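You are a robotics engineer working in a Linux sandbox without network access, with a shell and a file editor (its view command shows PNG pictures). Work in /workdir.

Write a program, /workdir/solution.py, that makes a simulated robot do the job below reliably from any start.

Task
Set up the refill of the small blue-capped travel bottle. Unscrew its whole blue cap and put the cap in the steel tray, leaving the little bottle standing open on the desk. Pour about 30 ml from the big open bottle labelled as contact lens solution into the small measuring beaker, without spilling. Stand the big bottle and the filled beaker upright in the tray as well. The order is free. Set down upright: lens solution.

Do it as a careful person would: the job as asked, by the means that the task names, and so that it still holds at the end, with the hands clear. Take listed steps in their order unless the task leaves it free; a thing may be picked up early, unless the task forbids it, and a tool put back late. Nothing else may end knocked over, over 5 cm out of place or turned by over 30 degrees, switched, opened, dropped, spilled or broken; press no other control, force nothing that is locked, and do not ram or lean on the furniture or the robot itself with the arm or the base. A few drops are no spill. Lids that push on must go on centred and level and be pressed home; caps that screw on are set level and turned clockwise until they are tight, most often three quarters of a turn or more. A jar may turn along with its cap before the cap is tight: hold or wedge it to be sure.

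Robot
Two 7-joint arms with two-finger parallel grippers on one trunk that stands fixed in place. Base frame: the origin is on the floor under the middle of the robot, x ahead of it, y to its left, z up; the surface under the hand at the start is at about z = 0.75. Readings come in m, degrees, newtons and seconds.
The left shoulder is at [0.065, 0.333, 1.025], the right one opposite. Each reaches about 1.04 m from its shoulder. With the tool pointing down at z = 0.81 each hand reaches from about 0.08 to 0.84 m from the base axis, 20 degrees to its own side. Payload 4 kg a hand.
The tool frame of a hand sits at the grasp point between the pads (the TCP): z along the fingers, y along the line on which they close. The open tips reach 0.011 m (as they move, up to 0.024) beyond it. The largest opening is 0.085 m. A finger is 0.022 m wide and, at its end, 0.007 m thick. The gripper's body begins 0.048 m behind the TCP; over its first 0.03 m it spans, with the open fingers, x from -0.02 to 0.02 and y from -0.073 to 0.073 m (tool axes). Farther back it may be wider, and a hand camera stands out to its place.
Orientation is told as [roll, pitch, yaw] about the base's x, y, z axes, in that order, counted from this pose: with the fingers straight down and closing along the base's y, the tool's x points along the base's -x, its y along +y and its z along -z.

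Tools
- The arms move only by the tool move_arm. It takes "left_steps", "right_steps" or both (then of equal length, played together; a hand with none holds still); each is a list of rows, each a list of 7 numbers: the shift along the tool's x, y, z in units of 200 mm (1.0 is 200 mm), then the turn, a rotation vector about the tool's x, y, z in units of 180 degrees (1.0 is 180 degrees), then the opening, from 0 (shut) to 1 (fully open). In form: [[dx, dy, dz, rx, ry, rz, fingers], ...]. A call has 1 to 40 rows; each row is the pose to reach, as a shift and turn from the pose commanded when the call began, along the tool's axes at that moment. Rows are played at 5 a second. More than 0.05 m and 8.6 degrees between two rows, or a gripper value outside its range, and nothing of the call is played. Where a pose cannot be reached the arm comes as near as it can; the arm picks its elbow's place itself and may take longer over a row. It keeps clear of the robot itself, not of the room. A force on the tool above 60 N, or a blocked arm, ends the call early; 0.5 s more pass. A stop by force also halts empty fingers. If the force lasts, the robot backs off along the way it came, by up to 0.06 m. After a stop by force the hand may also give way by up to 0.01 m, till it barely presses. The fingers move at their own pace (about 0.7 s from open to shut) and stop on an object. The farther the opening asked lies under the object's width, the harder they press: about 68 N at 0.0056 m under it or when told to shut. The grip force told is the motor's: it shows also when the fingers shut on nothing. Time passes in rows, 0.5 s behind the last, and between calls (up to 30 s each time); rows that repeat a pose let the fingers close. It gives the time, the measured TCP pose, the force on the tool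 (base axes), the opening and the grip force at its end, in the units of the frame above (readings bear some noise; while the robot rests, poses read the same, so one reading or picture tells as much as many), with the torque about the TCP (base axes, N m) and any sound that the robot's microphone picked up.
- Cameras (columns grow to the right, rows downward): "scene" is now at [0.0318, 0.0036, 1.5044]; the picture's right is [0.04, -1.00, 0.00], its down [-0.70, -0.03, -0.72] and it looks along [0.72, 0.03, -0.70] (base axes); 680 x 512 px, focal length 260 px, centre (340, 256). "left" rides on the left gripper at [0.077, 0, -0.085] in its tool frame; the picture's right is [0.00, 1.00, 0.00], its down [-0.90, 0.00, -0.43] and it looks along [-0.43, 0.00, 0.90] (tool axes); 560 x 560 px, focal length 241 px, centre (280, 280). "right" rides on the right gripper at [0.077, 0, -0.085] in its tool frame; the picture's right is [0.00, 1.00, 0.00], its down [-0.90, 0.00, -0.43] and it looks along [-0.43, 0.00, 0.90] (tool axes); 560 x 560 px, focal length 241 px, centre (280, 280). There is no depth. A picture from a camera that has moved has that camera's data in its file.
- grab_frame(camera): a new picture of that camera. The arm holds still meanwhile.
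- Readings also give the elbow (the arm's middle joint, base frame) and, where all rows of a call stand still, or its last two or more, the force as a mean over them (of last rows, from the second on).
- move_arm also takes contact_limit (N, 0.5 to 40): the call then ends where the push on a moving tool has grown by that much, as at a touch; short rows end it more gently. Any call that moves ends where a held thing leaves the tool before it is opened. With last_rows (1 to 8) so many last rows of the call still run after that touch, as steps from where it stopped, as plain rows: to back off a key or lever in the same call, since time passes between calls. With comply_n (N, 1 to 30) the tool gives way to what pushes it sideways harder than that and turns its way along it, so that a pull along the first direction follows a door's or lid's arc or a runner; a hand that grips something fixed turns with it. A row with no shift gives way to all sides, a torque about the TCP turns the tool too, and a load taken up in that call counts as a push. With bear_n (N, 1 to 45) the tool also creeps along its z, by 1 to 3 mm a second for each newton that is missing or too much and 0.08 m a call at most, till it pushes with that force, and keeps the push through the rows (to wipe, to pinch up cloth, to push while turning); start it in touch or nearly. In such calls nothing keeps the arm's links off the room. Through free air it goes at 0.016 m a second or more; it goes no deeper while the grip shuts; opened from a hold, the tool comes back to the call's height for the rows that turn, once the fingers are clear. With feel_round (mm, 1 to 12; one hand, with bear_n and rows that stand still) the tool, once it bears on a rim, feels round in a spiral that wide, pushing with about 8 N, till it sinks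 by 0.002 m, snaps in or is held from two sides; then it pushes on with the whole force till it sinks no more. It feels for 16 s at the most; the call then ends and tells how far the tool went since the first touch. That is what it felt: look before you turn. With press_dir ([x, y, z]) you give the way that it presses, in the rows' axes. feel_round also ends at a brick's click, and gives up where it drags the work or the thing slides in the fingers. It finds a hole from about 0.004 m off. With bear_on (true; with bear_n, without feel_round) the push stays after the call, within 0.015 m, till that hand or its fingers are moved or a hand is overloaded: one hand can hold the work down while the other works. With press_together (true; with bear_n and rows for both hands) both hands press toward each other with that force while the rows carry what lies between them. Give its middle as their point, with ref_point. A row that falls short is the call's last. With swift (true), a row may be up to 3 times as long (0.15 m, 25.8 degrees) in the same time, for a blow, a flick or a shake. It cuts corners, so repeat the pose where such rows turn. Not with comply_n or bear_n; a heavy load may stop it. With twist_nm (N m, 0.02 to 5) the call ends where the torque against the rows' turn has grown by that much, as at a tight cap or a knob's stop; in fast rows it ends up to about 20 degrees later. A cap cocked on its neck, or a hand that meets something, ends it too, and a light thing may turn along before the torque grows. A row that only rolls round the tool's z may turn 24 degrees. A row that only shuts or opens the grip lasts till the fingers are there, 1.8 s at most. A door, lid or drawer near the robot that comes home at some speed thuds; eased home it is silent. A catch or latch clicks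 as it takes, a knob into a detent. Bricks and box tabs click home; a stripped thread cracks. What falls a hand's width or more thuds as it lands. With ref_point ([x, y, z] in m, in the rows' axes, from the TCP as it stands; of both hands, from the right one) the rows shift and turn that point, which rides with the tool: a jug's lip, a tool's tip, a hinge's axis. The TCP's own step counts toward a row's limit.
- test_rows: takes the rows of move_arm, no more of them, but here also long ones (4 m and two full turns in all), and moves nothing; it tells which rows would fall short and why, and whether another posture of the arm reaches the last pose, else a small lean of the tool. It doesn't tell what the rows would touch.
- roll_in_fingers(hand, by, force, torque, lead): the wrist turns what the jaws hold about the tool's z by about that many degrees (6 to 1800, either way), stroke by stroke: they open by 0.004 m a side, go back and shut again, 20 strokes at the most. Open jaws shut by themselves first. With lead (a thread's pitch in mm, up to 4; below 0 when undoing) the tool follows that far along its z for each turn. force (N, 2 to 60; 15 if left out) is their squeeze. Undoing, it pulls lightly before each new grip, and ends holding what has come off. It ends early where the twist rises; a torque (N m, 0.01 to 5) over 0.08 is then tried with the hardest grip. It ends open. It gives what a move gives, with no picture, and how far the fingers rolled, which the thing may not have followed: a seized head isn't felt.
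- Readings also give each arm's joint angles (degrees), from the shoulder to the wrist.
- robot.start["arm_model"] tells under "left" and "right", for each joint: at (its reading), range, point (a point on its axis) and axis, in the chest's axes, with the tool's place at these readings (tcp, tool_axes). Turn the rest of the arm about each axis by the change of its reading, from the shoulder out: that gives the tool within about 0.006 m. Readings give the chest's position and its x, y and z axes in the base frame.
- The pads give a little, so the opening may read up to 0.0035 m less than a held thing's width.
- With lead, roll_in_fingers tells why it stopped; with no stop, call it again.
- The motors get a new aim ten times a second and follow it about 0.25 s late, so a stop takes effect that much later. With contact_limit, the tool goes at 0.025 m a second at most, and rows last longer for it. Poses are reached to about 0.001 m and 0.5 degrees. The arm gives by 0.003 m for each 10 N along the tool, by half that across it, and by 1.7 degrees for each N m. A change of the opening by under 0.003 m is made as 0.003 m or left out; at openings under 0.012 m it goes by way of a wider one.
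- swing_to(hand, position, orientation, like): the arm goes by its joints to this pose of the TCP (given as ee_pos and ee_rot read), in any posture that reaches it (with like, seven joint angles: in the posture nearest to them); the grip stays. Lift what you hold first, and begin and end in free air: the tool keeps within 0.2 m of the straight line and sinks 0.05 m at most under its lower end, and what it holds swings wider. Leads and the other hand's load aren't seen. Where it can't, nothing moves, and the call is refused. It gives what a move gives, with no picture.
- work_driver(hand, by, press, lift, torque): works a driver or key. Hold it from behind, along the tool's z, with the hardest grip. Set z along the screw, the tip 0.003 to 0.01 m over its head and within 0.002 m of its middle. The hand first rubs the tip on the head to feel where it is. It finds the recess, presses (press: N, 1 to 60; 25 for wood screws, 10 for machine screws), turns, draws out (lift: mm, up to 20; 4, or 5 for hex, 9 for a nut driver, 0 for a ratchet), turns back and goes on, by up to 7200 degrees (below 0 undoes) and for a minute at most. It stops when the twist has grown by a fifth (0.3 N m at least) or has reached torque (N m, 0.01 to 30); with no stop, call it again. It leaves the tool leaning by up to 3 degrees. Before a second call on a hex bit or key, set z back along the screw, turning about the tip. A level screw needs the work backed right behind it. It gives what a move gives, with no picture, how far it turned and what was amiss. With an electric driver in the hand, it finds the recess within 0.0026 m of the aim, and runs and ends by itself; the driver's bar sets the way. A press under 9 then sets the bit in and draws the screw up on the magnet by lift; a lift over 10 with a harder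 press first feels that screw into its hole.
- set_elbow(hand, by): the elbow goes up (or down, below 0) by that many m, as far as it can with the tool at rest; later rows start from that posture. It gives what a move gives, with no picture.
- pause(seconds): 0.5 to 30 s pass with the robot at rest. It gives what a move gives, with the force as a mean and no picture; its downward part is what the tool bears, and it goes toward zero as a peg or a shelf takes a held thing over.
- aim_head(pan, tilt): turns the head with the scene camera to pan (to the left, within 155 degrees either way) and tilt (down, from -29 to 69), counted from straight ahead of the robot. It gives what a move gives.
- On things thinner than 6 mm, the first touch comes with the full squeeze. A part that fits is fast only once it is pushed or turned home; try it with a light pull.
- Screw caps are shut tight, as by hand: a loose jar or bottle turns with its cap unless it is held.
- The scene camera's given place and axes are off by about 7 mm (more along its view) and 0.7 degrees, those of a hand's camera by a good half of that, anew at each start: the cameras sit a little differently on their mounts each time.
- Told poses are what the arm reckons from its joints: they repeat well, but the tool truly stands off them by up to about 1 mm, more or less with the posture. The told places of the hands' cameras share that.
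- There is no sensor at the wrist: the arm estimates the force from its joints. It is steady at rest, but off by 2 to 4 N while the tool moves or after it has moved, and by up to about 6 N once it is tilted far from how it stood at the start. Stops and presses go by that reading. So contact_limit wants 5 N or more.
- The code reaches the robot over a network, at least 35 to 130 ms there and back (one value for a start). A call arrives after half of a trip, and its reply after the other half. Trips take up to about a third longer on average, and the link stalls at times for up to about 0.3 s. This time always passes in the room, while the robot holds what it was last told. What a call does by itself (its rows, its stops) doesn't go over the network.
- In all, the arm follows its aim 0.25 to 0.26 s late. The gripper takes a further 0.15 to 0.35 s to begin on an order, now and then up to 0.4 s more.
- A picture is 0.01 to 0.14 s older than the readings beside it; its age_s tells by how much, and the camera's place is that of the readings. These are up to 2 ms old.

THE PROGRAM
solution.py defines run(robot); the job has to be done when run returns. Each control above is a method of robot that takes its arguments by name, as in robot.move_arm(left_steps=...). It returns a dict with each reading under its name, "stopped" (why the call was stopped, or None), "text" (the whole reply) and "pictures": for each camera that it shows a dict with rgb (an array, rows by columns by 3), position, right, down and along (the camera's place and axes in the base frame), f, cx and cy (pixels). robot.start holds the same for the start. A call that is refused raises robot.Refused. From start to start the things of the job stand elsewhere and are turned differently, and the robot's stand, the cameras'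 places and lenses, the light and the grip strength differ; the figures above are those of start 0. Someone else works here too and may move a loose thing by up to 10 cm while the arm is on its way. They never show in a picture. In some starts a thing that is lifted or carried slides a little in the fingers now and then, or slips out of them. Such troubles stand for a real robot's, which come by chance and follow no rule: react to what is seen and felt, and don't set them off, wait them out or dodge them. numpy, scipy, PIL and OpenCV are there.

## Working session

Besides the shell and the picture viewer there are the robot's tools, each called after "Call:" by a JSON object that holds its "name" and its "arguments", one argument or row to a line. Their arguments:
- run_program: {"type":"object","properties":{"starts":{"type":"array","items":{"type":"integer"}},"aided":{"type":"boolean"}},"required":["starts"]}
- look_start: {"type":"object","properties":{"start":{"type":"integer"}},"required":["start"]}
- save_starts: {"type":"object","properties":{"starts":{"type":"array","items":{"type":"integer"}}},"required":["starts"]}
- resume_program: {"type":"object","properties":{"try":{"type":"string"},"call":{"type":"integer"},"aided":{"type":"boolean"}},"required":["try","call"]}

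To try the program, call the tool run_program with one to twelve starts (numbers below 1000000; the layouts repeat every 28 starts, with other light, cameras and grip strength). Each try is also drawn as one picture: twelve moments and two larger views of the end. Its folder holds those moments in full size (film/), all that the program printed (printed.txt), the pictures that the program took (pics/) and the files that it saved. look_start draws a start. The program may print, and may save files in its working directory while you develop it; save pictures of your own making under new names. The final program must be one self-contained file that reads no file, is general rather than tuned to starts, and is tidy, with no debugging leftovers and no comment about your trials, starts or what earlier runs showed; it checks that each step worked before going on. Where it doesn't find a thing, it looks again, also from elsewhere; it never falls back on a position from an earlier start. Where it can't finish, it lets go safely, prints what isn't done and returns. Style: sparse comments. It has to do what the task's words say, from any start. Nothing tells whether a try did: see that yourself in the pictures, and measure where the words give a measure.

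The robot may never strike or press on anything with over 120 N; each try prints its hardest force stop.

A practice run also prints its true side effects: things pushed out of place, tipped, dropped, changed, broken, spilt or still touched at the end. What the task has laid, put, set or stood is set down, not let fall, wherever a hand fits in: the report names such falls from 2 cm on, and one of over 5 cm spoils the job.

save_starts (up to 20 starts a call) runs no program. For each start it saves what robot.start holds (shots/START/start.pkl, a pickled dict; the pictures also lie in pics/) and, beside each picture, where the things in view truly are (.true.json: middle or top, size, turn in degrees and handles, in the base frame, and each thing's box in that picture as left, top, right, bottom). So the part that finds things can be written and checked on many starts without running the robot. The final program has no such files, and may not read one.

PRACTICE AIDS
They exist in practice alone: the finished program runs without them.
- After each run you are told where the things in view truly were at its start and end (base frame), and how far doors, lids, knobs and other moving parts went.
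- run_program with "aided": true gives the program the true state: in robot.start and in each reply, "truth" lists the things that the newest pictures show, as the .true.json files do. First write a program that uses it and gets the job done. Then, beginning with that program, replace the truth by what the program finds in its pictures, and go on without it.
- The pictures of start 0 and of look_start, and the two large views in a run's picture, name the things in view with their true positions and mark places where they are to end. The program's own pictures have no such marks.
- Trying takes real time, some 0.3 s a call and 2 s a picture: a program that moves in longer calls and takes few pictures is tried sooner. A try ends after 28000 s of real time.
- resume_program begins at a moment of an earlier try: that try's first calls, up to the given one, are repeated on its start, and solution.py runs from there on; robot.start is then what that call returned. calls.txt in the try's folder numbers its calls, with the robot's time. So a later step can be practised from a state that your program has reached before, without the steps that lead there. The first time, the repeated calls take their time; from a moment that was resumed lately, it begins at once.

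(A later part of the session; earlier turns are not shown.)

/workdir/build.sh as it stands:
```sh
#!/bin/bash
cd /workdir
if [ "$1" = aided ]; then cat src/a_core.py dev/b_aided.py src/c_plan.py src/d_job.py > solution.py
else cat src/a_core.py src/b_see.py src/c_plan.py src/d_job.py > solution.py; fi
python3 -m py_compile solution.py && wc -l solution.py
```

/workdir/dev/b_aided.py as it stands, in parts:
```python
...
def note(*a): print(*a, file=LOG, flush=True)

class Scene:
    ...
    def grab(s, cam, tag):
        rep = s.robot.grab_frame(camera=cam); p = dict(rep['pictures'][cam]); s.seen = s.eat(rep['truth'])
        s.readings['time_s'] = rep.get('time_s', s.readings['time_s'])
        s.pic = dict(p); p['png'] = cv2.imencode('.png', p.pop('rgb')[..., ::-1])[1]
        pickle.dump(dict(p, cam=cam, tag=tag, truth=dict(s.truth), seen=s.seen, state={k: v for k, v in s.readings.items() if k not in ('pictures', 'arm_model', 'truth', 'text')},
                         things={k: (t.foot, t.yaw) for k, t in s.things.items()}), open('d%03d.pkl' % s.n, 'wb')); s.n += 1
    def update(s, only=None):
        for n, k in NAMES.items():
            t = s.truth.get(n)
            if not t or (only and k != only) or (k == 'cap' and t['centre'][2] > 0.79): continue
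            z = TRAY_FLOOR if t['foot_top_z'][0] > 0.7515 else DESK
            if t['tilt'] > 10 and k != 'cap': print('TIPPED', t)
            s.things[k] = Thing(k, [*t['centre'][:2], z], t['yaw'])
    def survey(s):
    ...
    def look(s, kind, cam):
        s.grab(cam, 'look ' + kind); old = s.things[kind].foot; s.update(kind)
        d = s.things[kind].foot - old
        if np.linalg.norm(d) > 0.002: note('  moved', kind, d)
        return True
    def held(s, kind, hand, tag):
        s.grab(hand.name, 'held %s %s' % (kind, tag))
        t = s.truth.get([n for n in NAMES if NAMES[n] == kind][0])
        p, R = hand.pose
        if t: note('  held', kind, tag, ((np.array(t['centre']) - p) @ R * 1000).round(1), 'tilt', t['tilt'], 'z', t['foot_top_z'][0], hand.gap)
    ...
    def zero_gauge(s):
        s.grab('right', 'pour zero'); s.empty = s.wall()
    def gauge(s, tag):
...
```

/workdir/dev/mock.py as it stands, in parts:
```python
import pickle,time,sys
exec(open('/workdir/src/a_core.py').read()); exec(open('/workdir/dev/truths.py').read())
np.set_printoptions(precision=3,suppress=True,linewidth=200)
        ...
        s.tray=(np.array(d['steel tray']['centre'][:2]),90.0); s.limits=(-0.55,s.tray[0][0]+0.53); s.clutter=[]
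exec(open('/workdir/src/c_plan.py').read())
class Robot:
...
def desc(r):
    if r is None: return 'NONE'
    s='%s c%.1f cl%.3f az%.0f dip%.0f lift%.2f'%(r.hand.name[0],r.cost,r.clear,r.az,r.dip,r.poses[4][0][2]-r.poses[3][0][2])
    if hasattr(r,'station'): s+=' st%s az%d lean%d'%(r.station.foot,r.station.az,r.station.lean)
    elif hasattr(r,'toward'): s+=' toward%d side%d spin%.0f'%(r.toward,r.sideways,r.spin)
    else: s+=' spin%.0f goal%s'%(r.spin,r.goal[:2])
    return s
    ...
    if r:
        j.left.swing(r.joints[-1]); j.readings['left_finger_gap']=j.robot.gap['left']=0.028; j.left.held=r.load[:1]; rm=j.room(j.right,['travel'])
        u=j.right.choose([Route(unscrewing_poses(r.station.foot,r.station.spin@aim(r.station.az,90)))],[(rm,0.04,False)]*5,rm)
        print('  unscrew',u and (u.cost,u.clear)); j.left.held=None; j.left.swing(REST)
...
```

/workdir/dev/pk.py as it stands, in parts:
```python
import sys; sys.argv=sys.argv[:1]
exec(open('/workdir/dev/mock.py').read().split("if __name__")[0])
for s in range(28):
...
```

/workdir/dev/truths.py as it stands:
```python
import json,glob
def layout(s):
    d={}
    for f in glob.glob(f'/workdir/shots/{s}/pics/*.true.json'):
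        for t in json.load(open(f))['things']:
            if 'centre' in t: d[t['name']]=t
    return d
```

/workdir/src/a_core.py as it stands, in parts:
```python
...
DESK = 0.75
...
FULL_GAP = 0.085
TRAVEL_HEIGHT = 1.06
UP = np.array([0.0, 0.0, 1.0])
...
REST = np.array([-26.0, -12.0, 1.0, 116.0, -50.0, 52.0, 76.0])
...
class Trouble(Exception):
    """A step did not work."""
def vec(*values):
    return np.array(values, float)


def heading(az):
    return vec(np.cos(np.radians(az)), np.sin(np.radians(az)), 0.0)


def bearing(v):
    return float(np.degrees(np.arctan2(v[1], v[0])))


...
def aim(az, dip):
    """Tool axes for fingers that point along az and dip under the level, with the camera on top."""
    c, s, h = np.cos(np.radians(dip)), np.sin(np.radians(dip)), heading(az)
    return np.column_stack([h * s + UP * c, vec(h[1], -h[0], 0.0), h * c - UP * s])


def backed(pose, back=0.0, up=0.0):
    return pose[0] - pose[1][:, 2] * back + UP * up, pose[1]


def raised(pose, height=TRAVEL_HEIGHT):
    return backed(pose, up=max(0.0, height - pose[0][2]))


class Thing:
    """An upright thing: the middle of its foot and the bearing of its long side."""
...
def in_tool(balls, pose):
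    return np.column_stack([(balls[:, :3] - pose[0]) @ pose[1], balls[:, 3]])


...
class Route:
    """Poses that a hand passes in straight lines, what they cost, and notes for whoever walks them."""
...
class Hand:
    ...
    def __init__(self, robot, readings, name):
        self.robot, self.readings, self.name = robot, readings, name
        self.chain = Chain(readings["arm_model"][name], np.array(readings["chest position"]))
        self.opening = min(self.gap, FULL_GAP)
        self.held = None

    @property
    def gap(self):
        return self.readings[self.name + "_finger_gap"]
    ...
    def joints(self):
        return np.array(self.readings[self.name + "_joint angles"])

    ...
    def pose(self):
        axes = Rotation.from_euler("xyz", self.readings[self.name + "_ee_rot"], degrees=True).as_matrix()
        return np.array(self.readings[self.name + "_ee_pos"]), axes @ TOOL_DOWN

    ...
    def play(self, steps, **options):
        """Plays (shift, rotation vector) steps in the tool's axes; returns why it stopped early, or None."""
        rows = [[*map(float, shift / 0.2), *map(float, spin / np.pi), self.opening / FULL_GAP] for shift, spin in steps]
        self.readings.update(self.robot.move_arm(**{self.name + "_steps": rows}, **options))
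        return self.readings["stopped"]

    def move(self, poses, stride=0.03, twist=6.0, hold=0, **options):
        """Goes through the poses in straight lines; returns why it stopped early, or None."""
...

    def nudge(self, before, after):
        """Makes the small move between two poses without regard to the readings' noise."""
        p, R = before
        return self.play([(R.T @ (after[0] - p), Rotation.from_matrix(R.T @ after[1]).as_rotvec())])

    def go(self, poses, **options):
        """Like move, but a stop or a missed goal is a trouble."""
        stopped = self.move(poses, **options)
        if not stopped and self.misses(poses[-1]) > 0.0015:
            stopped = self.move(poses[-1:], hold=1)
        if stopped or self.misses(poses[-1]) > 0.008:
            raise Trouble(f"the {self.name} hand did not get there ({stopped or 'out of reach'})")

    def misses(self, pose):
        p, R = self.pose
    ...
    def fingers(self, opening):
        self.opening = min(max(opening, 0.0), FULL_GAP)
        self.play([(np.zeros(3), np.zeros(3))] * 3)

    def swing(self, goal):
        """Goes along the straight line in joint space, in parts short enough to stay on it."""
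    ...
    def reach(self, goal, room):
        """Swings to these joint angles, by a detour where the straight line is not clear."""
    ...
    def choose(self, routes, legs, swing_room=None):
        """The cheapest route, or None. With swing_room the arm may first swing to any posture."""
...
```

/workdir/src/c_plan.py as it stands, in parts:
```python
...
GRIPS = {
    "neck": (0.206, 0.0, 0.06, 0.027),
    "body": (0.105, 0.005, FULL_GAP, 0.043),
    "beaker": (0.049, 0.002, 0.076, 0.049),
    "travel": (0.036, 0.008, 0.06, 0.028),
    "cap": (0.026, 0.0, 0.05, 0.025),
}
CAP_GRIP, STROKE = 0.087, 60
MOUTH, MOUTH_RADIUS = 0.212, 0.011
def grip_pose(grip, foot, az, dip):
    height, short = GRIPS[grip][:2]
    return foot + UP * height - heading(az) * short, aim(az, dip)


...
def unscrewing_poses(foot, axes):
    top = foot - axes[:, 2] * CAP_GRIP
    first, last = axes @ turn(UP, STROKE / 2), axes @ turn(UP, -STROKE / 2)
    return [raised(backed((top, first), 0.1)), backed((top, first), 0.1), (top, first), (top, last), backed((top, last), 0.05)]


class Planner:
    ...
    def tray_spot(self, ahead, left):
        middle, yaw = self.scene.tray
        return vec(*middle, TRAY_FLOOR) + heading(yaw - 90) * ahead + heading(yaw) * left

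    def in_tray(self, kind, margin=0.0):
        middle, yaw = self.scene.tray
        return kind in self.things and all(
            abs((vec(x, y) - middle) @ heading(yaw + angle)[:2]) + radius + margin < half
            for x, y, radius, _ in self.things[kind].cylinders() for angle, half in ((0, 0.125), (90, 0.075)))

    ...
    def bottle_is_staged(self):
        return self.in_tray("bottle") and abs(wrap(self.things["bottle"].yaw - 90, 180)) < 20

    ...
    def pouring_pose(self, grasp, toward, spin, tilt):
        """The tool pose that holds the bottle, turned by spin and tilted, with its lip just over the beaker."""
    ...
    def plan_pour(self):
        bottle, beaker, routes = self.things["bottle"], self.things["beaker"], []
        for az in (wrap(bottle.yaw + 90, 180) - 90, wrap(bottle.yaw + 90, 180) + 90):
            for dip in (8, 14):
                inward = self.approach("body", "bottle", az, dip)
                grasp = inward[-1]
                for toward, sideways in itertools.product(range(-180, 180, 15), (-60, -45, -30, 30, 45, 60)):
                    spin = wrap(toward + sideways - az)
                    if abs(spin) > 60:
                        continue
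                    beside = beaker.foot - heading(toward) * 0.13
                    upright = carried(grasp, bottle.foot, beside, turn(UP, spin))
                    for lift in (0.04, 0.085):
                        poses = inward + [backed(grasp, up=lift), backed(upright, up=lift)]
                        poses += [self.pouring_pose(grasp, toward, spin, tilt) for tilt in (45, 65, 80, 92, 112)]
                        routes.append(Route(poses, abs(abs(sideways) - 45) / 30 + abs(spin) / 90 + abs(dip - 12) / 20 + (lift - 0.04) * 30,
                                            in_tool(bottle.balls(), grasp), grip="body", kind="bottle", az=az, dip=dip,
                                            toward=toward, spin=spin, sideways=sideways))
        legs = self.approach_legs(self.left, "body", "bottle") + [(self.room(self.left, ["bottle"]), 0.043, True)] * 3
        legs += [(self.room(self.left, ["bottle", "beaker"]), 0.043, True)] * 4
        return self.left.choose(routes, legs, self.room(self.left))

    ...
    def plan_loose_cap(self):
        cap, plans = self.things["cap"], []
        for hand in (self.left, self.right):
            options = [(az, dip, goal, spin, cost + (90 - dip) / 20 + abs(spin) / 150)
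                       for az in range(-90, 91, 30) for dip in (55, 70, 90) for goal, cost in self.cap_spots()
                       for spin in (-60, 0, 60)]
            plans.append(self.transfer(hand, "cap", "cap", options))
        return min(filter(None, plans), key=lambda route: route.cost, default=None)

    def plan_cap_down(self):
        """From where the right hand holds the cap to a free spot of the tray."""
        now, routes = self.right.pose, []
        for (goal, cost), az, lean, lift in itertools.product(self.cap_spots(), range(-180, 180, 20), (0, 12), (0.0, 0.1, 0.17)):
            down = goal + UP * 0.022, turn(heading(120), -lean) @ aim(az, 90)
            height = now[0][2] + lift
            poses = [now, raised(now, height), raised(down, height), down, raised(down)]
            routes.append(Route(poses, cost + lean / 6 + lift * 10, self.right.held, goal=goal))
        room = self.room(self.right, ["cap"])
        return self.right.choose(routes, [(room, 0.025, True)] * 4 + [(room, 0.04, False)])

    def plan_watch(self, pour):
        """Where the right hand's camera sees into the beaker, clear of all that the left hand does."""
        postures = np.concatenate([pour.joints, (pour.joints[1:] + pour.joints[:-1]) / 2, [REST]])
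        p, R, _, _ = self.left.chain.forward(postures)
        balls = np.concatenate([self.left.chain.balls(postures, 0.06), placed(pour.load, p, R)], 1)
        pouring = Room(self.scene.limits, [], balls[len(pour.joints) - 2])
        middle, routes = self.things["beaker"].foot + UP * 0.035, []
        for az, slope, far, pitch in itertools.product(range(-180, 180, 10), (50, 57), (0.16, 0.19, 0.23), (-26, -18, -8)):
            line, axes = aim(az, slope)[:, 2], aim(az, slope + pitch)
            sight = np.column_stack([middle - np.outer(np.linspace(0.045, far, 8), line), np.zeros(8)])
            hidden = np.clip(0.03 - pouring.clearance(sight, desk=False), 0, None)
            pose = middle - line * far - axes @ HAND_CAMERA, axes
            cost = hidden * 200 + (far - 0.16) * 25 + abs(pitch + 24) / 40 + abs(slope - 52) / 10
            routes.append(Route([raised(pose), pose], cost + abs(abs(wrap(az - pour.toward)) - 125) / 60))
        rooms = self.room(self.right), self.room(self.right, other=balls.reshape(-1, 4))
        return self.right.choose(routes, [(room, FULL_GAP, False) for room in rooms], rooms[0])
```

```bash
cd /workdir; python3 - <<'EOF'
s=open('src/c_plan.py').read()
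s=s[:s.index('    def plan_watch(')].rstrip()+'\n'
s=s.replace('"body": (0.105, 0.005,','"body": (0.145, 0.008,')
s=s.replace("for dip in (8, 14):","for dip in (6, 14, 22):").replace("(-60, -45, -30, 30, 45, 60)","(-70, -58, -45, 45, 58, 70)")
s=s.replace("itertools.product(range(-180, 180, 15), (-70","itertools.product(range(-180, 180, 12), (-70")
s=s.replace("abs(abs(sideways) - 45) / 30","abs(abs(sideways) - 58) / 20").replace("abs(dip - 12) / 20","abs(dip - 12) / 12")
s=s.replace('''[(self.room(self.left, ["bottle"]), 0.043, True)] * 3
        legs += [(self.room(self.left, ["bottle", "beaker"]), 0.043, True)] * 4
''','''[(self.room(self.left, ["bottle"]), 0.043, True)] * 4
        legs += [(self.room(self.left, ["bottle", "beaker"]), 0.043, True)] * 3
''')
s=s.replace('''    def plan_cap_down(self):''','''    def plan_aside(self):
        """A step that takes the left hand out of the right hand's way."""
        (p, R), routes = self.left.pose, []
        for far, off, up in itertools.product((0.06, 0.12, 0.18), (-50, -25, 0, 25), (0.0, 0.04)):
            step = heading(bearing(-R[:, 2]) + off) * far + UP * up
            routes.append(Route([(p, R), (p + step, R)], 4 - 20 * step[1] + 15 * up, self.left.held))
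        return self.left.choose(routes, [(self.room(self.left, ["travel"], other=[]), 0.028, True)] * 2)

    def plan_cap_down(self):''')
open('src/c_plan.py','w').write(s)

s=open('src/a_core.py').read()
s=s.replace('''        self.held = None

    @property
    def gap''','''        self.held, self.trail = None, []

    @property
    def gap''')
s=s.replace('''    def nudge(self, before, after):
        """Makes the small move between two poses without regard to the readings' noise."""
        p, R = before
        return self.play([(R.T @ (after[0] - p), Rotation.from_matrix(R.T @ after[1]).as_rotvec())])
''','''    def nudge(self, before, after, rows=1, hold=0):
        """Makes the move that lies between two poses, from wherever the tool was last told to be."""
        p, R = before
        shift, spin = R.T @ (after[0] - p), Rotation.from_matrix(R.T @ after[1]).as_rotvec()
        if self.play([(shift * t, spin * t) for t in np.minimum(np.arange(1, rows + hold + 1) / rows, 1)]):
            raise Trouble(f"the {self.name} hand was stopped: {self.readings['stopped']}")
''')
s=s.replace('''            raise Trouble(f"the {self.name} hand did not get there ({stopped or 'out of reach'})")
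''','''            raise Trouble(f"the {self.name} hand did not get there ({stopped or 'out of reach'})")
        self.trail += poses
''')
s=s.replace("self.play([(np.zeros(3), np.zeros(3))] * 3)","self.play([(np.zeros(3), np.zeros(3))] * 2)")
open('src/a_core.py','w').write(s)
EOF
cat > src/d_job.py <<'EOF'


class Job(Planner):
    def __init__(self, robot):
        super().__init__(robot)
        self.cap_is_off, self.poured = False, 0.0

    def rest(self, *hands):
        for hand in hands or (self.right, self.left):
            hand.reach(REST, self.room(hand))
            if hand.opening < FULL_GAP - 0.002:
                hand.fingers(FULL_GAP)

    def withdraw(self, hand, back=0.07):
        hand.move([backed(hand.pose, back)], stride=0.02)
        hand.move([raised(hand.pose)])

    def take(self, route):
        """Goes in with two close looks on the way, and grips; returns the pose of the grip."""
        hand, kind = route.hand, route.kind
        opening, width = GRIPS[route.grip][2:]
        planned = self.things[kind].foot
        hand.fingers(opening)
        hand.swing(route.joints[0])
        grasp = route.poses[3]
        for back in (0.12, 0.06):
            hand.go([backed(grasp, back)])
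            if not self.scene.look(kind, hand.name) or np.linalg.norm(self.things[kind].foot - planned) > 0.015:
                self.withdraw(hand, 0.12 - back)
                raise Trouble(f"the {kind} is not where it was")
            grasp = grip_pose(route.grip, self.things[kind].foot, route.az, route.dip)
        hand.go([backed(grasp, 0.05), grasp], stride=0.005, contact_limit=8)
        hand.fingers(0.0 if route.grip != "beaker" else width - 0.007)
        note("grip", route.grip, hand.gap, self.readings[hand.name + "_finger_force"], self.readings[hand.name + "_wrist_force"])
        if abs(hand.gap - width) > 0.005:
            raise Trouble(f"the {kind} is not between the fingers")
        hand.held, hand.release, hand.trail = in_tool(self.things[kind].balls(), grasp), opening, [grasp]
        self.scene.held(kind, hand, "gripped")
        return grasp

    def set_down(self, hand, pose):
        for _ in range(3):
            stopped = hand.move([backed(pose, up=0.008)], stride=0.005, contact_limit=8) or \
                hand.move([backed(pose, up=-0.008)], stride=0.002, contact_limit=8)
            note("down", stopped and stopped[:60], (hand.pose[0] - pose[0]).round(4), self.readings[hand.name + "_wrist_force"], hand.gap)
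            if hand.pose[0][2] < pose[0][2] + 0.018:
                break
        hand.fingers(hand.release)
        hand.held = None

    def put_back(self, hand):
        grasp, *way = hand.trail
        if way:
            hand.go(way[::-1], stride=0.015, twist=4)
        self.scene.held(self.kind, hand, "back")
        self.set_down(hand, grasp)
        hand.go([backed(grasp, 0.06)], stride=0.015)
        self.scene.look(self.kind, hand.name)
        hand.go([backed(grasp, 0.12), raised(backed(grasp, 0.12))])

    def put(self, route):
        hand, kind = route.hand, route.kind
        grasp = self.take(route)
        thing = self.things[kind]
        hand.go([raised(grasp, route.poses[4][0][2])], stride=0.012)
        self.scene.held(kind, hand, "lifted")
        hand.go(route.poses[5:6], stride=0.02, twist=5)
        self.scene.held(kind, hand, "carried")
        self.set_down(hand, route.poses[6])
        self.things[kind] = Thing(kind, route.goal, thing.yaw + route.spin)
        hand.go(route.poses[7:8], stride=0.02)
        self.scene.look(kind, hand.name)
        hand.go(route.poses[8:])

    def cap_comes_away(self, pose):
        """Pulls lightly: a cap that is still on its thread draws the other hand along."""
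        before, f0 = self.left.pose[0], np.array(self.readings["left_wrist_force"])
        r0 = self.right.pose[0]
        self.right.nudge(pose, backed(pose, 0.005), rows=2, hold=1)
        drawn = (before - self.left.pose[0]) @ pose[1][:, 2]
        note("  pull", "%.1f %.1f" % (drawn * 1000, (r0 - self.right.pose[0]) @ pose[1][:, 2] * 1000), (self.readings["left_wrist_force"] - f0).round(1), self.right.gap)
        if drawn > 0.0005:
            self.right.nudge(backed(pose, 0.005), pose)
        return drawn <= 0.0005

    def unscrew(self, foot, axes):
        right, balls = self.right, self.left.balls()
        room = self.room(right, ["travel"], balls[np.linalg.norm(balls[:, :3] - self.left.pose[0], axis=1) > 0.14])
        route = right.choose([Route(unscrewing_poses(foot, axes))], [(room, 0.04, False)] * 5, self.room(right))
        if not route:
            raise Trouble("the right hand cannot get at the cap")
        note("unscrew", route.cost, route.clear)
        first, last = route.poses[2:4]
        right.fingers(0.045)
        right.swing(route.joints[0])
        right.go(route.poses[1:2])
        self.scene.grab("right", "over cap")
        right.go([first], stride=0.005, contact_limit=8)
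        self.scene.held("travel", self.left, "round cap")
        for stroke in range(15):
            right.fingers(0.0)
            if abs(right.gap - 0.024) > 0.005:
                raise Trouble("the cap is not between the fingers")
            right.nudge(first, backed(last, PITCH * STROKE / 360), rows=8)
            note("stroke", self.readings["time_s"], right.gap, ((right.pose[0] - first[0]) * 1000).round(1), self.readings["right_wrist_force"], self.readings["right_moment"], self.left.pose[0].round(4))
            if stroke >= 5 and self.cap_comes_away(last):
                self.scene.held("travel", self.left, "loose")
                if not right.move([backed(last, 0.05)], stride=0.003, contact_limit=7) and right.gap > 0.015:
                    right.held, right.release = np.array([[0.0, 0.0, 0.008, 0.015]]), 0.04
                    right.trail = [(vec(*right.pose[0][:2], DESK + 0.022), right.pose[1])]
                    self.cap_is_off = True
                    self.scene.held("travel", self.left, "off")
                    return
                note("not off", self.readings["stopped"], right.gap)
                self.scene.held("cap", self.left, "not off")
            right.fingers(0.035)
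            right.go([backed(first, PITCH * min(stroke + 1, 9) * STROKE / 360)], twist=8)
        raise Trouble("the cap does not come off")

    def lay_cap(self):
        left, right = self.left, self.right
        aside = self.plan_aside()
        if aside:
            note("aside", aside.cost, aside.poses[1][0] - aside.poses[0][0])
            left.go(aside.poses[1:], stride=0.02)
        down = self.plan_cap_down()
        if not down:
            raise Trouble("there is no room for the cap in the tray")
        note("cap down", down.cost, down.clear)
        right.go(down.poses[1:3] + [backed(down.poses[3], up=0.03)], stride=0.02)
        self.scene.held("cap", right, "carried")
        self.set_down(right, down.poses[3])
        self.things["cap"] = Thing("cap", down.goal)
        right.go([backed(down.poses[3], up=0.06)], stride=0.015)
        self.scene.look("cap", "right")
        right.go(down.poses[4:])

    def uncap(self, route):
        left, station = self.left, route.station
        grasp = self.take(route)
        left.go([raised(grasp, route.poses[4][0][2])], stride=0.012)
        self.scene.held("travel", left, "lifted")
        left.go(route.poses[5:], stride=0.02, twist=5)
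        self.scene.held("travel", left, "station")
        self.unscrew(station.foot, station.spin @ aim(station.az, 90))
        self.lay_cap()
        self.rest(self.right)
        self.put_back(left)

    def pour(self, route):
        left = self.left
        grasp = self.take(route)
        at = lambda tilt: self.pouring_pose(grasp, route.toward, route.spin, tilt)
        left.go([raised(grasp, route.poses[4][0][2])], stride=0.012)
        self.scene.held("bottle", left, "lifted")
        left.go([route.poses[5], at(45), at(65), at(78)], stride=0.015, twist=3)
        self.scene.held("bottle", left, "tilted")
        self.meter(at)
        self.put_back(left)

    def meter(self, at):
        self.scene.zero_gauge()
        tilt, ml, gain = 78.0, 0.0, 0.0
        while ml + gain / 2 < 29.5 and tilt < 112:
            step = 1.5 if tilt < 84 else 0.7 if ml < 1.5 else 0.25 if gain < 1.5 else 0.0 if gain < 4 else -0.3
            self.left.nudge(at(tilt), at(tilt + step))
            tilt, before, ml = tilt + step, ml, self.scene.gauge("%.1f" % (tilt + step))
            gain = ml - before
            note("  pour", self.readings["time_s"], "%.1f %.1f" % (tilt, ml))
        self.left.nudge(at(tilt), at(tilt - 5))
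        self.readings.update(self.robot.pause(seconds=1.5))
        self.poured = max(self.scene.gauge("end"), 1)
        self.left.go([at(78)], twist=3)
        self.scene.gauge("after")
        note("poured", self.poured)

    def steps_left(self):
        """(what, plan, do) for all that is not done yet, in the order preferred."""
        steps = []
        if not (self.in_tray("bottle") if self.poured else self.bottle_is_staged()):
            steps.append(("stand the big bottle in the tray", self.plan_bottle, self.put))
        if not self.in_tray("beaker"):
            steps.append(("stand the beaker in the tray", self.plan_beaker, self.put))
        ready = not steps
        if not self.cap_is_off:
            steps.append(("unscrew the cap", self.plan_cap, self.uncap))
        elif not self.in_tray("cap"):
            steps.append(("put the cap in the tray", self.plan_loose_cap, self.put))
        if not self.poured:
            steps.append(("pour 30 ml", self.plan_pour if ready else lambda: None, self.pour))
        return steps

    def let_go(self):
        """Sets down what is held, by the way it came, and takes both hands clear."""
        for hand in (self.right, self.left):
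            if hand.held is not None and hand.gap > 0.012:
                grasp, *way = hand.trail
                hand.move(way[::-1] + [backed(grasp, up=0.03)], stride=0.015, twist=4)
                self.set_down(hand, grasp)
            hand.held = None
            if hand.pose[0][2] < TRAVEL_HEIGHT - 0.02:
                hand.fingers(max(hand.opening, 0.06))
                self.withdraw(hand)
            self.rest(hand)

    def run(self):
        self.rest()
        self.scene.survey()
        for _ in range(7):
            if not self.steps_left():
                break
            try:
                for what, plan, do in self.steps_left():
                    route = plan()
                    if route:
                        self.kind = route.kind
                        note(what, self.readings["time_s"], route.hand.name, "c%.1f cl%.3f az%.0f dip%.0f" % (route.cost, route.clear, route.az, route.dip))
                        do(route)
                        break
                else:
                    break
            except Trouble as trouble:
                print("Trouble:", trouble); note("Trouble:", trouble)
                self.scene.held(self.kind, route.hand, "trouble")
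                self.let_go()
            self.rest()
            self.scene.survey()
        for what, _, _ in self.steps_left():
            print("Not done:", what)


def run(robot):
    Job(robot).run()
EOF
python3 - <<'EOF'
s=open('/workdir/src/c_plan.py').read()
s=s.replace("CAP_GRIP, STROKE = 0.087, 60","CAP_GRIP, STROKE, PITCH = 0.087, 60, 0.003")
s=s.replace('''        cap, plans = self.things["cap"], []
''','''        if "cap" not in self.things:
            return None
        plans = []
''')
open('/workdir/src/c_plan.py','w').write(s)
s=open('/workdir/dev/b_aided.py').read()
s=s.replace("s.grab('right', 'pour","s.grab('left', 'pour")
open('/workdir/dev/b_aided.py','w').write(s)
s=open('/workdir/dev/mock.py').read()
s=s[:s.index("    if r:\n        j.left.swing")]+'''    if r:
        j.left.swing(r.joints[-1]); j.readings['left_finger_gap']=j.robot.gap['left']=0.028; j.left.held=r.load; balls=j.left.balls()
        rm=j.room(j.right,['travel'],balls[np.linalg.norm(balls[:, :3] - j.left.pose[0], axis=1) > 0.14])
        u=j.right.choose([Route(unscrewing_poses(r.station.foot,r.station.spin@aim(r.station.az,90)))],[(rm,0.04,False)]*5,j.room(j.right))
        print('  unscrew',u and '%.1f %.3f'%(u.cost,u.clear))
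        if u:
            j.right.swing(u.joints[-1]); j.right.held=np.array([[0,0,0.008,0.015]])
            a=j.plan_aside(); print('  aside',a and ('%.1f %.3f'%(a.cost,a.clear),a.poses[1][0]-a.poses[0][0]))
            if a: j.left.swing(a.joints[-1])
            d=j.plan_cap_down(); print('  capdown',d and ('%.1f %.3f'%(d.cost,d.clear),d.goal-j.tray_spot(0,0),d.poses[1][0][2]),'%.0fs'%(time.time()-t0))
            if d: j.things['cap']=Thing('cap',d.goal); j.right.swing(d.joints[-1])
            j.right.held=None; j.right.reach(REST,j.room(j.right))
        j.left.held=None; j.left.swing(REST)
    r=j.plan_pour(); print('  pour  ',desc(r),'%.0fs'%(time.time()-t0),flush=True)
'''
open('/workdir/dev/mock.py','w').write(s)
EOF
./build.sh aided
(OMP_NUM_THREADS=1 python3 dev/mock.py $(seq 0 13) > /tmp/m1 2>&1 &  OMP_NUM_THREADS=1 python3 dev/mock.py $(seq 14 27) > /tmp/m2 2>&1; wait); cat /tmp/m1 /tmp/m2
```

```text
913 solution.py
0
  bottle r c0.4 cl0.059 az26 dip90 lift0.04 spin-10 goal[0.47 0.05] 8s
  beaker l c1.0 cl0.035 az5 dip70 lift0.04 spin0 goal[0.45  0.187] 12s
  cap    l c2.6 cl0.031 az-9 dip19 lift0.04 st[0.47  0.292 0.795] az-80 lean20 13s
  unscrew 0.6 0.038
  aside ('0.5 0.056', array([-0.031,  0.177,  0.   ]))
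  capdown ('4.7 0.016', array([0.04, 0.09, 0.  ]), np.float64(0.9237366084430698)) 16s
  pour   l c2.0 cl0.032 az-90 dip14 lift0.04 toward-180 side70 spin-20 18s
1
  bottle r c1.2 cl0.142 az10 dip75 lift0.04 spin91 goal[ 0.52  -0.004] 8s
  beaker l c1.0 cl0.043 az-34 dip55 lift0.04 spin-30 goal[0.5   0.133] 13s
  cap    l c2.6 cl0.036 az-12 dip19 lift0.04 st[0.52  0.238 0.795] az-80 lean20 14s
  unscrew 0.6 0.038
  aside ('0.5 0.056', array([-0.031,  0.177,  0.   ]))
  capdown ('4.4 0.016', array([0.04, 0.09, 0.  ]), np.float64(0.9237366752982983)) 18s
  pour   l c1.7 cl0.024 az-90 dip14 lift0.04 toward-168 side58 spin-20 21s
2
  bottle l c0.5 cl0.034 az-30 dip75 lift0.04 spin-5 goal[ 0.48  -0.112] 9s
  beaker l c0.9 cl0.031 az-13 dip55 lift0.04 spin0 goal[0.46  0.025] 15s
  cap    l c2.2 cl0.036 az-20 dip19 lift0.04 st[0.48  0.13  0.795] az-80 lean0 16s
  unscrew 0.9 0.069
  aside ('0.5 0.068', array([-0.031,  0.177,  0.   ]))
  capdown ('1.3 0.020', array([0.04, 0.06, 0.  ]), np.float64(0.9319985227757563)) 21s
  pour   l c2.2 cl0.021 az-90 dip14 lift0.04 toward-180 side58 spin-32 23s
3
  bottle r c0.7 cl0.113 az10 dip90 lift0.04 spin47 goal[ 0.52 -0.01] 9s
  beaker l c0.9 cl0.045 az-34 dip55 lift0.04 spin-30 goal[0.5   0.127] 14s
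  cap    l c2.6 cl0.036 az-13 dip19 lift0.04 st[0.52  0.232 0.795] az-80 lean20 15s
  unscrew 0.6 0.038
  aside ('0.5 0.056', array([-0.031,  0.177,  0.   ]))
  capdown ('4.4 0.016', array([0.04, 0.09, 0.  ]), np.float64(0.9237367273907793)) 19s
  pour   l c1.7 cl0.024 az-90 dip14 lift0.04 toward-168 side58 spin-20 21s
4
  bottle l c1.1 cl0.071 az-7 dip75 lift0.04 spin-82 goal[0.57  0.017] 8s
  beaker l c0.8 cl0.042 az-10 dip55 lift0.04 spin0 goal[0.55  0.154] 12s
  cap    l c5.3 cl0.034 az-10 dip19 lift0.04 st[0.57  0.259 0.843] az-80 lean35 13s
  unscrew 2.3 0.014
  aside ('0.5 0.070', array([-0.031,  0.177,  0.   ]))
  capdown ('7.9 0.003', array([-0.042,  0.02 ,  0.   ]), np.float64(0.9552224512843868)) 16s
  pour   l c1.5 cl0.023 az-90 dip14 lift0.04 toward-156 side58 spin-8 18s
5
  bottle r c1.2 cl0.039 az10 dip58 lift0.04 spin61 goal[ 0.47  -0.162] 9s
  beaker r c1.1 cl0.027 az8 dip55 lift0.04 spin-30 goal[ 0.45  -0.025] 14s
  cap    l c1.9 cl0.036 az-24 dip19 lift0.04 st[0.47  0.08  0.795] az-80 lean0 16s
  unscrew 0.6 0.069
  aside ('0.5 0.068', array([-0.031,  0.177,  0.   ]))
  capdown ('1.4 0.020', array([0.04, 0.06, 0.  ]), np.float64(0.9319993091982874)) 20s
  pour   l c2.2 cl0.021 az-90 dip14 lift0.04 toward-180 side58 spin-32 22s
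6
  bottle l c0.9 cl0.062 az-28 dip58 lift0.04 spin-31 goal[ 0.47  -0.042] 9s
  beaker l c0.9 cl0.039 az-1 dip70 lift0.04 spin0 goal[0.45  0.095] 14s
  cap    l c2.3 cl0.031 az-16 dip19 lift0.04 st[0.47  0.06  0.843] az-80 lean0 15s
  unscrew 0.6 0.033
  aside ('2.1 0.026', array([0.116, 0.138, 0.04 ]))
  capdown ('1.6 0.020', array([0.04, 0.06, 0.  ]), np.float64(0.9799989244126135)) 20s
  pour   l c2.3 cl0.021 az-90 dip6 lift0.04 toward-180 side58 spin-32 22s
7
  bottle r c0.7 cl0.039 az19 dip75 lift0.04 spin-19 goal[ 0.47  -0.029] 8s
  beaker l c0.8 cl0.040 az-15 dip70 lift0.04 spin0 goal[0.45  0.108] 13s
  cap    l c2.3 cl0.031 az-15 dip19 lift0.04 st[0.47  0.073 0.843] az-80 lean0 14s
  unscrew 0.6 0.033
  aside ('2.2 0.023', array([0.116, 0.138, 0.04 ]))
  capdown ('1.7 0.020', array([0.04, 0.06, 0.  ]), np.float64(0.9799988227989607)) 18s
  pour   l c2.3 cl0.026 az-90 dip14 lift0.08 toward-36 side-58 spin-4 20s
8
  bottle r c0.9 cl0.060 az8 dip75 lift0.04 spin-41 goal[ 0.472 -0.162] 8s
  beaker l c0.7 cl0.028 az-21 dip55 lift0.04 spin0 goal[ 0.452 -0.025] 13s
  cap    l c1.9 cl0.036 az-24 dip19 lift0.04 st[0.472 0.08  0.795] az-80 lean0 15s
  unscrew 0.6 0.069
  aside ('0.5 0.068', array([-0.031,  0.177,  0.   ]))
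  capdown ('1.4 0.020', array([0.04, 0.06, 0.  ]), np.float64(0.9319992993274429)) 19s
  pour   l c2.2 cl0.021 az-90 dip14 lift0.04 toward-180 side58 spin-32 21s
9
  bottle r c0.9 cl0.055 az16 dip90 lift0.04 spin-56 goal[ 0.47  -0.029] 9s
  beaker l c0.9 cl0.044 az-7 dip70 lift0.04 spin0 goal[0.45  0.108] 13s
  cap    l c2.3 cl0.031 az-15 dip19 lift0.04 st[0.47  0.073 0.843] az-80 lean0 15s
  unscrew 0.6 0.033
  aside ('2.2 0.023', array([0.116, 0.138, 0.04 ]))
  capdown ('1.7 0.020', array([0.04, 0.06, 0.  ]), np.float64(0.979998821666286)) 19s
  pour   l c2.3 cl0.026 az-90 dip14 lift0.08 toward-36 side-58 spin-4 21s
10
  bottle r c2.6 cl0.038 az7 dip42 lift0.04 spin89 goal[ 0.57  -0.154] 6s
  beaker l c0.7 cl0.039 az-21 dip70 lift0.04 spin0 goal[ 0.55  -0.017] 11s
  cap    l c2.3 cl0.031 az-21 dip19 lift0.04 st[ 0.57  -0.052  0.843] az-80 lean0 11s
  unscrew 0.6 0.033
  aside ('0.5 0.028', array([-0.031,  0.177,  0.   ]))
  capdown ('1.9 0.020', array([0.04, 0.06, 0.  ]), np.float64(0.9799987448049221)) 15s
  pour   l c2.6 cl0.014 az-90 dip14 lift0.04 toward-156 side58 spin-8 17s
11
  bottle r c0.9 cl0.029 az22 dip58 lift0.04 spin-12 goal[ 0.52  -0.239] 6s
  beaker l c1.0 cl0.035 az-38 dip43 lift0.04 spin-30 goal[ 0.5   -0.102] 10s
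  cap    l c1.8 cl0.036 az-27 dip19 lift0.04 st[0.52  0.003 0.795] az-80 lean0 11s
  unscrew 0.6 0.069
  aside ('1.4 0.024', array([0.047, 0.174, 0.04 ]))
  capdown ('1.5 0.020', array([0.04, 0.06, 0.  ]), np.float64(0.9319993880259017)) 15s
  pour   l c2.2 cl0.035 az-90 dip14 lift0.08 toward-144 side58 spin4 17s
12
  bottle r c0.9 cl0.066 az24 dip58 lift0.04 spin35 goal[ 0.493 -0.112] 8s
  beaker l c0.8 cl0.046 az-9 dip70 lift0.04 spin0 goal[0.473 0.025] 13s
  cap    l c2.2 cl0.031 az-20 dip19 lift0.04 st[ 0.493 -0.01   0.843] az-80 lean0 14s
  unscrew 0.6 0.033
  aside ('0.8 0.025', array([0.047, 0.174, 0.   ]))
  capdown ('1.5 0.020', array([0.04, 0.06, 0.  ]), np.float64(0.9799991600052302)) 19s
  pour   l c2.3 cl0.026 az-90 dip14 lift0.08 toward-36 side-58 spin-4 21s
13
  bottle r c1.0 cl0.075 az18 dip42 lift0.04 spin7 goal[ 0.57  -0.009] 6s
  beaker l c0.7 cl0.034 az-17 dip55 lift0.04 spin0 goal[0.55  0.128] 10s
  cap    l c5.1 cl0.033 az-12 dip19 lift0.04 st[0.65  0.153 0.843] az-80 lean35 11s
  unscrew 2.2 0.029
  aside ('0.5 0.072', array([-0.031,  0.177,  0.   ]))
  capdown ('5.5 0.012', array([-0.042,  0.02 ,  0.   ]), np.float64(0.9552216012543451)) 14s
  pour   l c1.4 cl0.023 az-90 dip14 lift0.04 toward-156 side58 spin-8 16s
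14
  bottle r c3.4 cl0.018 az12 dip42 lift0.08 spin-13 goal[ 0.585 -0.112] 7s
  beaker l c0.9 cl0.031 az-42 dip55 lift0.04 spin-30 goal[0.565 0.025] 12s
  cap    l c2.5 cl0.031 az-18 dip19 lift0.04 st[ 0.585 -0.01   0.843] az-80 lean0 13s
  unscrew 0.8 0.033
  aside ('0.5 0.028', array([-0.031,  0.177,  0.   ]))
  capdown ('4.4 0.016', array([0.04, 0.09, 0.  ]), np.float64(0.9799973207013861)) 16s
  pour   l c1.9 cl0.023 az-90 dip14 lift0.04 toward-168 side70 spin-8 18s
15
  bottle r c1.3 cl0.044 az27 dip58 lift0.04 spin78 goal[ 0.52  -0.056] 7s
  beaker l c0.9 cl0.035 az-40 dip55 lift0.04 spin-30 goal[0.5   0.081] 13s
  cap    l c2.3 cl0.031 az-16 dip19 lift0.04 st[0.52  0.046 0.843] az-80 lean0 15s
  unscrew 0.6 0.033
  aside ('1.7 0.031', array([-0.103,  0.147,  0.04 ]))
  capdown ('2.2 0.020', array([0.04, 0.06, 0.  ]), np.float64(0.9799985361092562)) 20s
  pour   l c2.4 cl0.020 az-90 dip14 lift0.04 toward-180 side70 spin-20 22s
16
  bottle r c1.8 cl0.065 az0 dip58 lift0.04 spin-97 goal[ 0.47  -0.219] 8s
  beaker l c0.8 cl0.036 az-20 dip55 lift0.04 spin-30 goal[ 0.45  -0.082] 14s
  cap    l c1.8 cl0.036 az-27 dip19 lift0.04 st[0.47  0.023 0.795] az-80 lean0 16s
  unscrew 0.6 0.069
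  aside ('2.5 0.026', array([0.031, 0.116, 0.04 ]))
  capdown ('1.4 0.020', array([0.04, 0.06, 0.  ]), np.float64(0.9319995255667719)) 21s
  pour   l c2.5 cl0.018 az-90 dip14 lift0.04 toward-180 side58 spin-32 23s
17
  bottle l c1.4 cl0.082 az-17 dip42 lift0.04 spin-20 goal[0.52  0.061] 8s
  beaker l c1.4 cl0.026 az-38 dip55 lift0.04 spin-30 goal[0.5   0.198] 11s
  cap    l c4.1 cl0.026 az-8 dip19 lift0.04 st[0.6   0.223 0.843] az-80 lean35 12s
  unscrew 0.6 0.029
  aside ('0.5 0.072', array([-0.031,  0.177,  0.   ]))
  capdown ('7.9 0.003', array([-0.042,  0.02 ,  0.   ]), np.float64(0.9552223367751187)) 16s
  pour   l c1.9 cl0.026 az-90 dip6 lift0.04 toward-168 side58 spin-20 18s
18
  bottle r c0.8 cl0.039 az20 dip75 lift0.04 spin-28 goal[ 0.447 -0.062] 9s
  beaker l c0.9 cl0.038 az-1 dip70 lift0.04 spin0 goal[0.427 0.075] 13s
  cap    l c2.3 cl0.031 az-18 dip19 lift0.04 st[0.447 0.04  0.843] az-80 lean0 14s
  unscrew 0.6 0.033
  aside ('2.0 0.026', array([0.116, 0.138, 0.04 ]))
  capdown ('1.5 0.020', array([0.04, 0.06, 0.  ]), np.float64(0.9799991835389743)) 19s
  pour   l c2.2 cl0.027 az-90 dip14 lift0.04 toward168 side70 spin-32 21s
19
  bottle r c1.4 cl0.060 az8 dip58 lift0.04 spin-76 goal[ 0.57  -0.102] 8s
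  beaker l c0.6 cl0.046 az-6 dip55 lift0.04 spin0 goal[0.55  0.035] 12s
  cap    l c2.4 cl0.031 az-18 dip19 lift0.04 st[0.57  0.    0.843] az-80 lean0 13s
  unscrew 0.7 0.033
  aside ('0.6 0.028', array([0.047, 0.174, 0.   ]))
  capdown ('4.4 0.016', array([0.04, 0.09, 0.  ]), np.float64(0.9799982393458992)) 17s
  pour   l c1.9 cl0.023 az-90 dip14 lift0.04 toward-168 side70 spin-8 19s
20
  bottle l c0.6 cl0.053 az-16 dip75 lift0.04 spin-29 goal[0.52 0.07] 7s
  beaker l c0.9 cl0.042 az-28 dip55 lift0.04 spin-30 goal[0.5   0.207] 11s
  cap    l c4.1 cl0.035 az-7 dip24 lift0.04 st[0.6   0.232 0.843] az-80 lean35 12s
  unscrew 0.6 0.029
  aside ('0.5 0.072', array([-0.031,  0.177,  0.   ]))
  capdown ('7.9 0.003', array([-0.042,  0.02 ,  0.   ]), np.float64(0.9552222429744301)) 15s
  pour   l c1.9 cl0.029 az-90 dip14 lift0.04 toward-168 side70 spin-8 17s
21
  bottle r c0.9 cl0.048 az32 dip75 lift0.04 spin55 goal[ 0.47  -0.057] 9s
  beaker l c0.9 cl0.038 az1 dip70 lift0.04 spin0 goal[0.45 0.08] 13s
  cap    l c2.3 cl0.031 az-17 dip19 lift0.04 st[0.47  0.045 0.843] az-80 lean0 15s
  unscrew 0.6 0.033
  aside ('2.0 0.028', array([0.116, 0.138, 0.04 ]))
  capdown ('1.5 0.020', array([0.04, 0.06, 0.  ]), np.float64(0.9799990238916301)) 19s
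  pour   l c2.2 cl0.021 az-90 dip6 lift0.04 toward-180 side58 spin-32 21s
22
  bottle r c1.2 cl0.073 az10 dip58 lift0.04 spin-56 goal[ 0.47  -0.238] 7s
  beaker l c0.8 cl0.046 az-24 dip70 lift0.04 spin0 goal[ 0.45  -0.101] 11s
  cap    l c1.8 cl0.036 az-28 dip19 lift0.04 st[0.47  0.004 0.795] az-80 lean0 13s
  unscrew 0.6 0.069
  aside ('2.3 0.031', array([-0.069,  0.098,  0.   ]))
  capdown ('1.4 0.020', array([0.04, 0.06, 0.  ]), np.float64(0.9319995786844133)) 18s
  pour   l c2.5 cl0.026 az-90 dip14 lift0.08 toward-36 side-58 spin-4 20s
23
  bottle r c1.0 cl0.119 az13 dip58 lift0.04 spin36 goal[ 0.508 -0.062] 8s
  beaker r c3.1 cl0.012 az25 dip55 lift0.04 spin-30 goal[0.488 0.075] 13s
  cap    l c2.3 cl0.031 az-17 dip19 lift0.04 st[0.508 0.04  0.843] az-80 lean0 14s
  unscrew 0.6 0.033
  aside ('1.8 0.031', array([-0.103,  0.147,  0.04 ]))
  capdown ('1.8 0.020', array([0.04, 0.06, 0.  ]), np.float64(0.9799987452529892)) 17s
  pour   l c2.4 cl0.020 az-90 dip14 lift0.04 toward-180 side70 spin-20 20s
24
  bottle l c1.3 cl0.078 az-26 dip58 lift0.04 spin-78 goal[0.47  0.003] 7s
  beaker l c0.9 cl0.040 az-3 dip70 lift0.04 spin0 goal[0.45 0.14] 11s
  cap    l c2.4 cl0.031 az-13 dip19 lift0.04 st[0.47  0.105 0.843] az-80 lean0 12s
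  unscrew 0.7 0.033
  aside ('3.7 0.014', array([0.116, 0.138, 0.04 ]))
  capdown ('2.4 0.020', array([0.04, 0.06, 0.  ]), np.float64(0.9799984648015558)) 16s
  pour   l c2.3 cl0.026 az-90 dip14 lift0.08 toward-36 side-58 spin-4 18s
25
  bottle r c0.5 cl0.108 az-0 dip90 lift0.04 spin11 goal[ 0.476 -0.112] 8s
  beaker l c0.8 cl0.046 az-19 dip70 lift0.04 spin0 goal[0.456 0.025] 12s
  cap    l c2.2 cl0.036 az-21 dip19 lift0.04 st[0.476 0.13  0.795] az-80 lean0 13s
  unscrew 0.9 0.069
  aside ('0.5 0.068', array([-0.031,  0.177,  0.   ]))
  capdown ('1.3 0.020', array([0.04, 0.06, 0.  ]), np.float64(0.9319985788307577)) 17s
  pour   l c2.2 cl0.021 az-90 dip14 lift0.04 toward-180 side58 spin-32 19s
26
  bottle l c1.4 cl0.093 az-25 dip28 lift0.04 spin-56 goal[0.52  0.062] 8s
  beaker l c0.8 cl0.035 az-9 dip70 lift0.04 spin0 goal[0.5   0.199] 12s
  cap    l c4.1 cl0.035 az-8 dip24 lift0.04 st[0.6   0.224 0.843] az-80 lean35 13s
  unscrew 0.6 0.029
  aside ('0.5 0.072', array([-0.031,  0.177,  0.   ]))
  capdown ('7.9 0.003', array([-0.042,  0.02 ,  0.   ]), np.float64(0.9552223290212083)) 16s
  pour   l c2.0 cl0.027 az-90 dip6 lift0.04 toward-168 side58 spin-20 18s
27
  bottle r c0.8 cl0.062 az20 dip58 lift0.04 spin13 goal[ 0.47  -0.013] 7s
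  beaker l c0.9 cl0.042 az-7 dip70 lift0.04 spin0 goal[0.45  0.124] 11s
  cap    l c2.3 cl0.031 az-14 dip19 lift0.04 st[0.47  0.089 0.843] az-80 lean0 12s
  unscrew 0.6 0.033
  aside ('2.5 0.021', array([0.116, 0.138, 0.04 ]))
  capdown ('1.9 0.020', array([0.04, 0.06, 0.  ]), np.float64(0.9799986644802463)) 16s
  pour   l c2.3 cl0.026 az-90 dip14 lift0.08 toward-36 side-58 spin-4 18s
```

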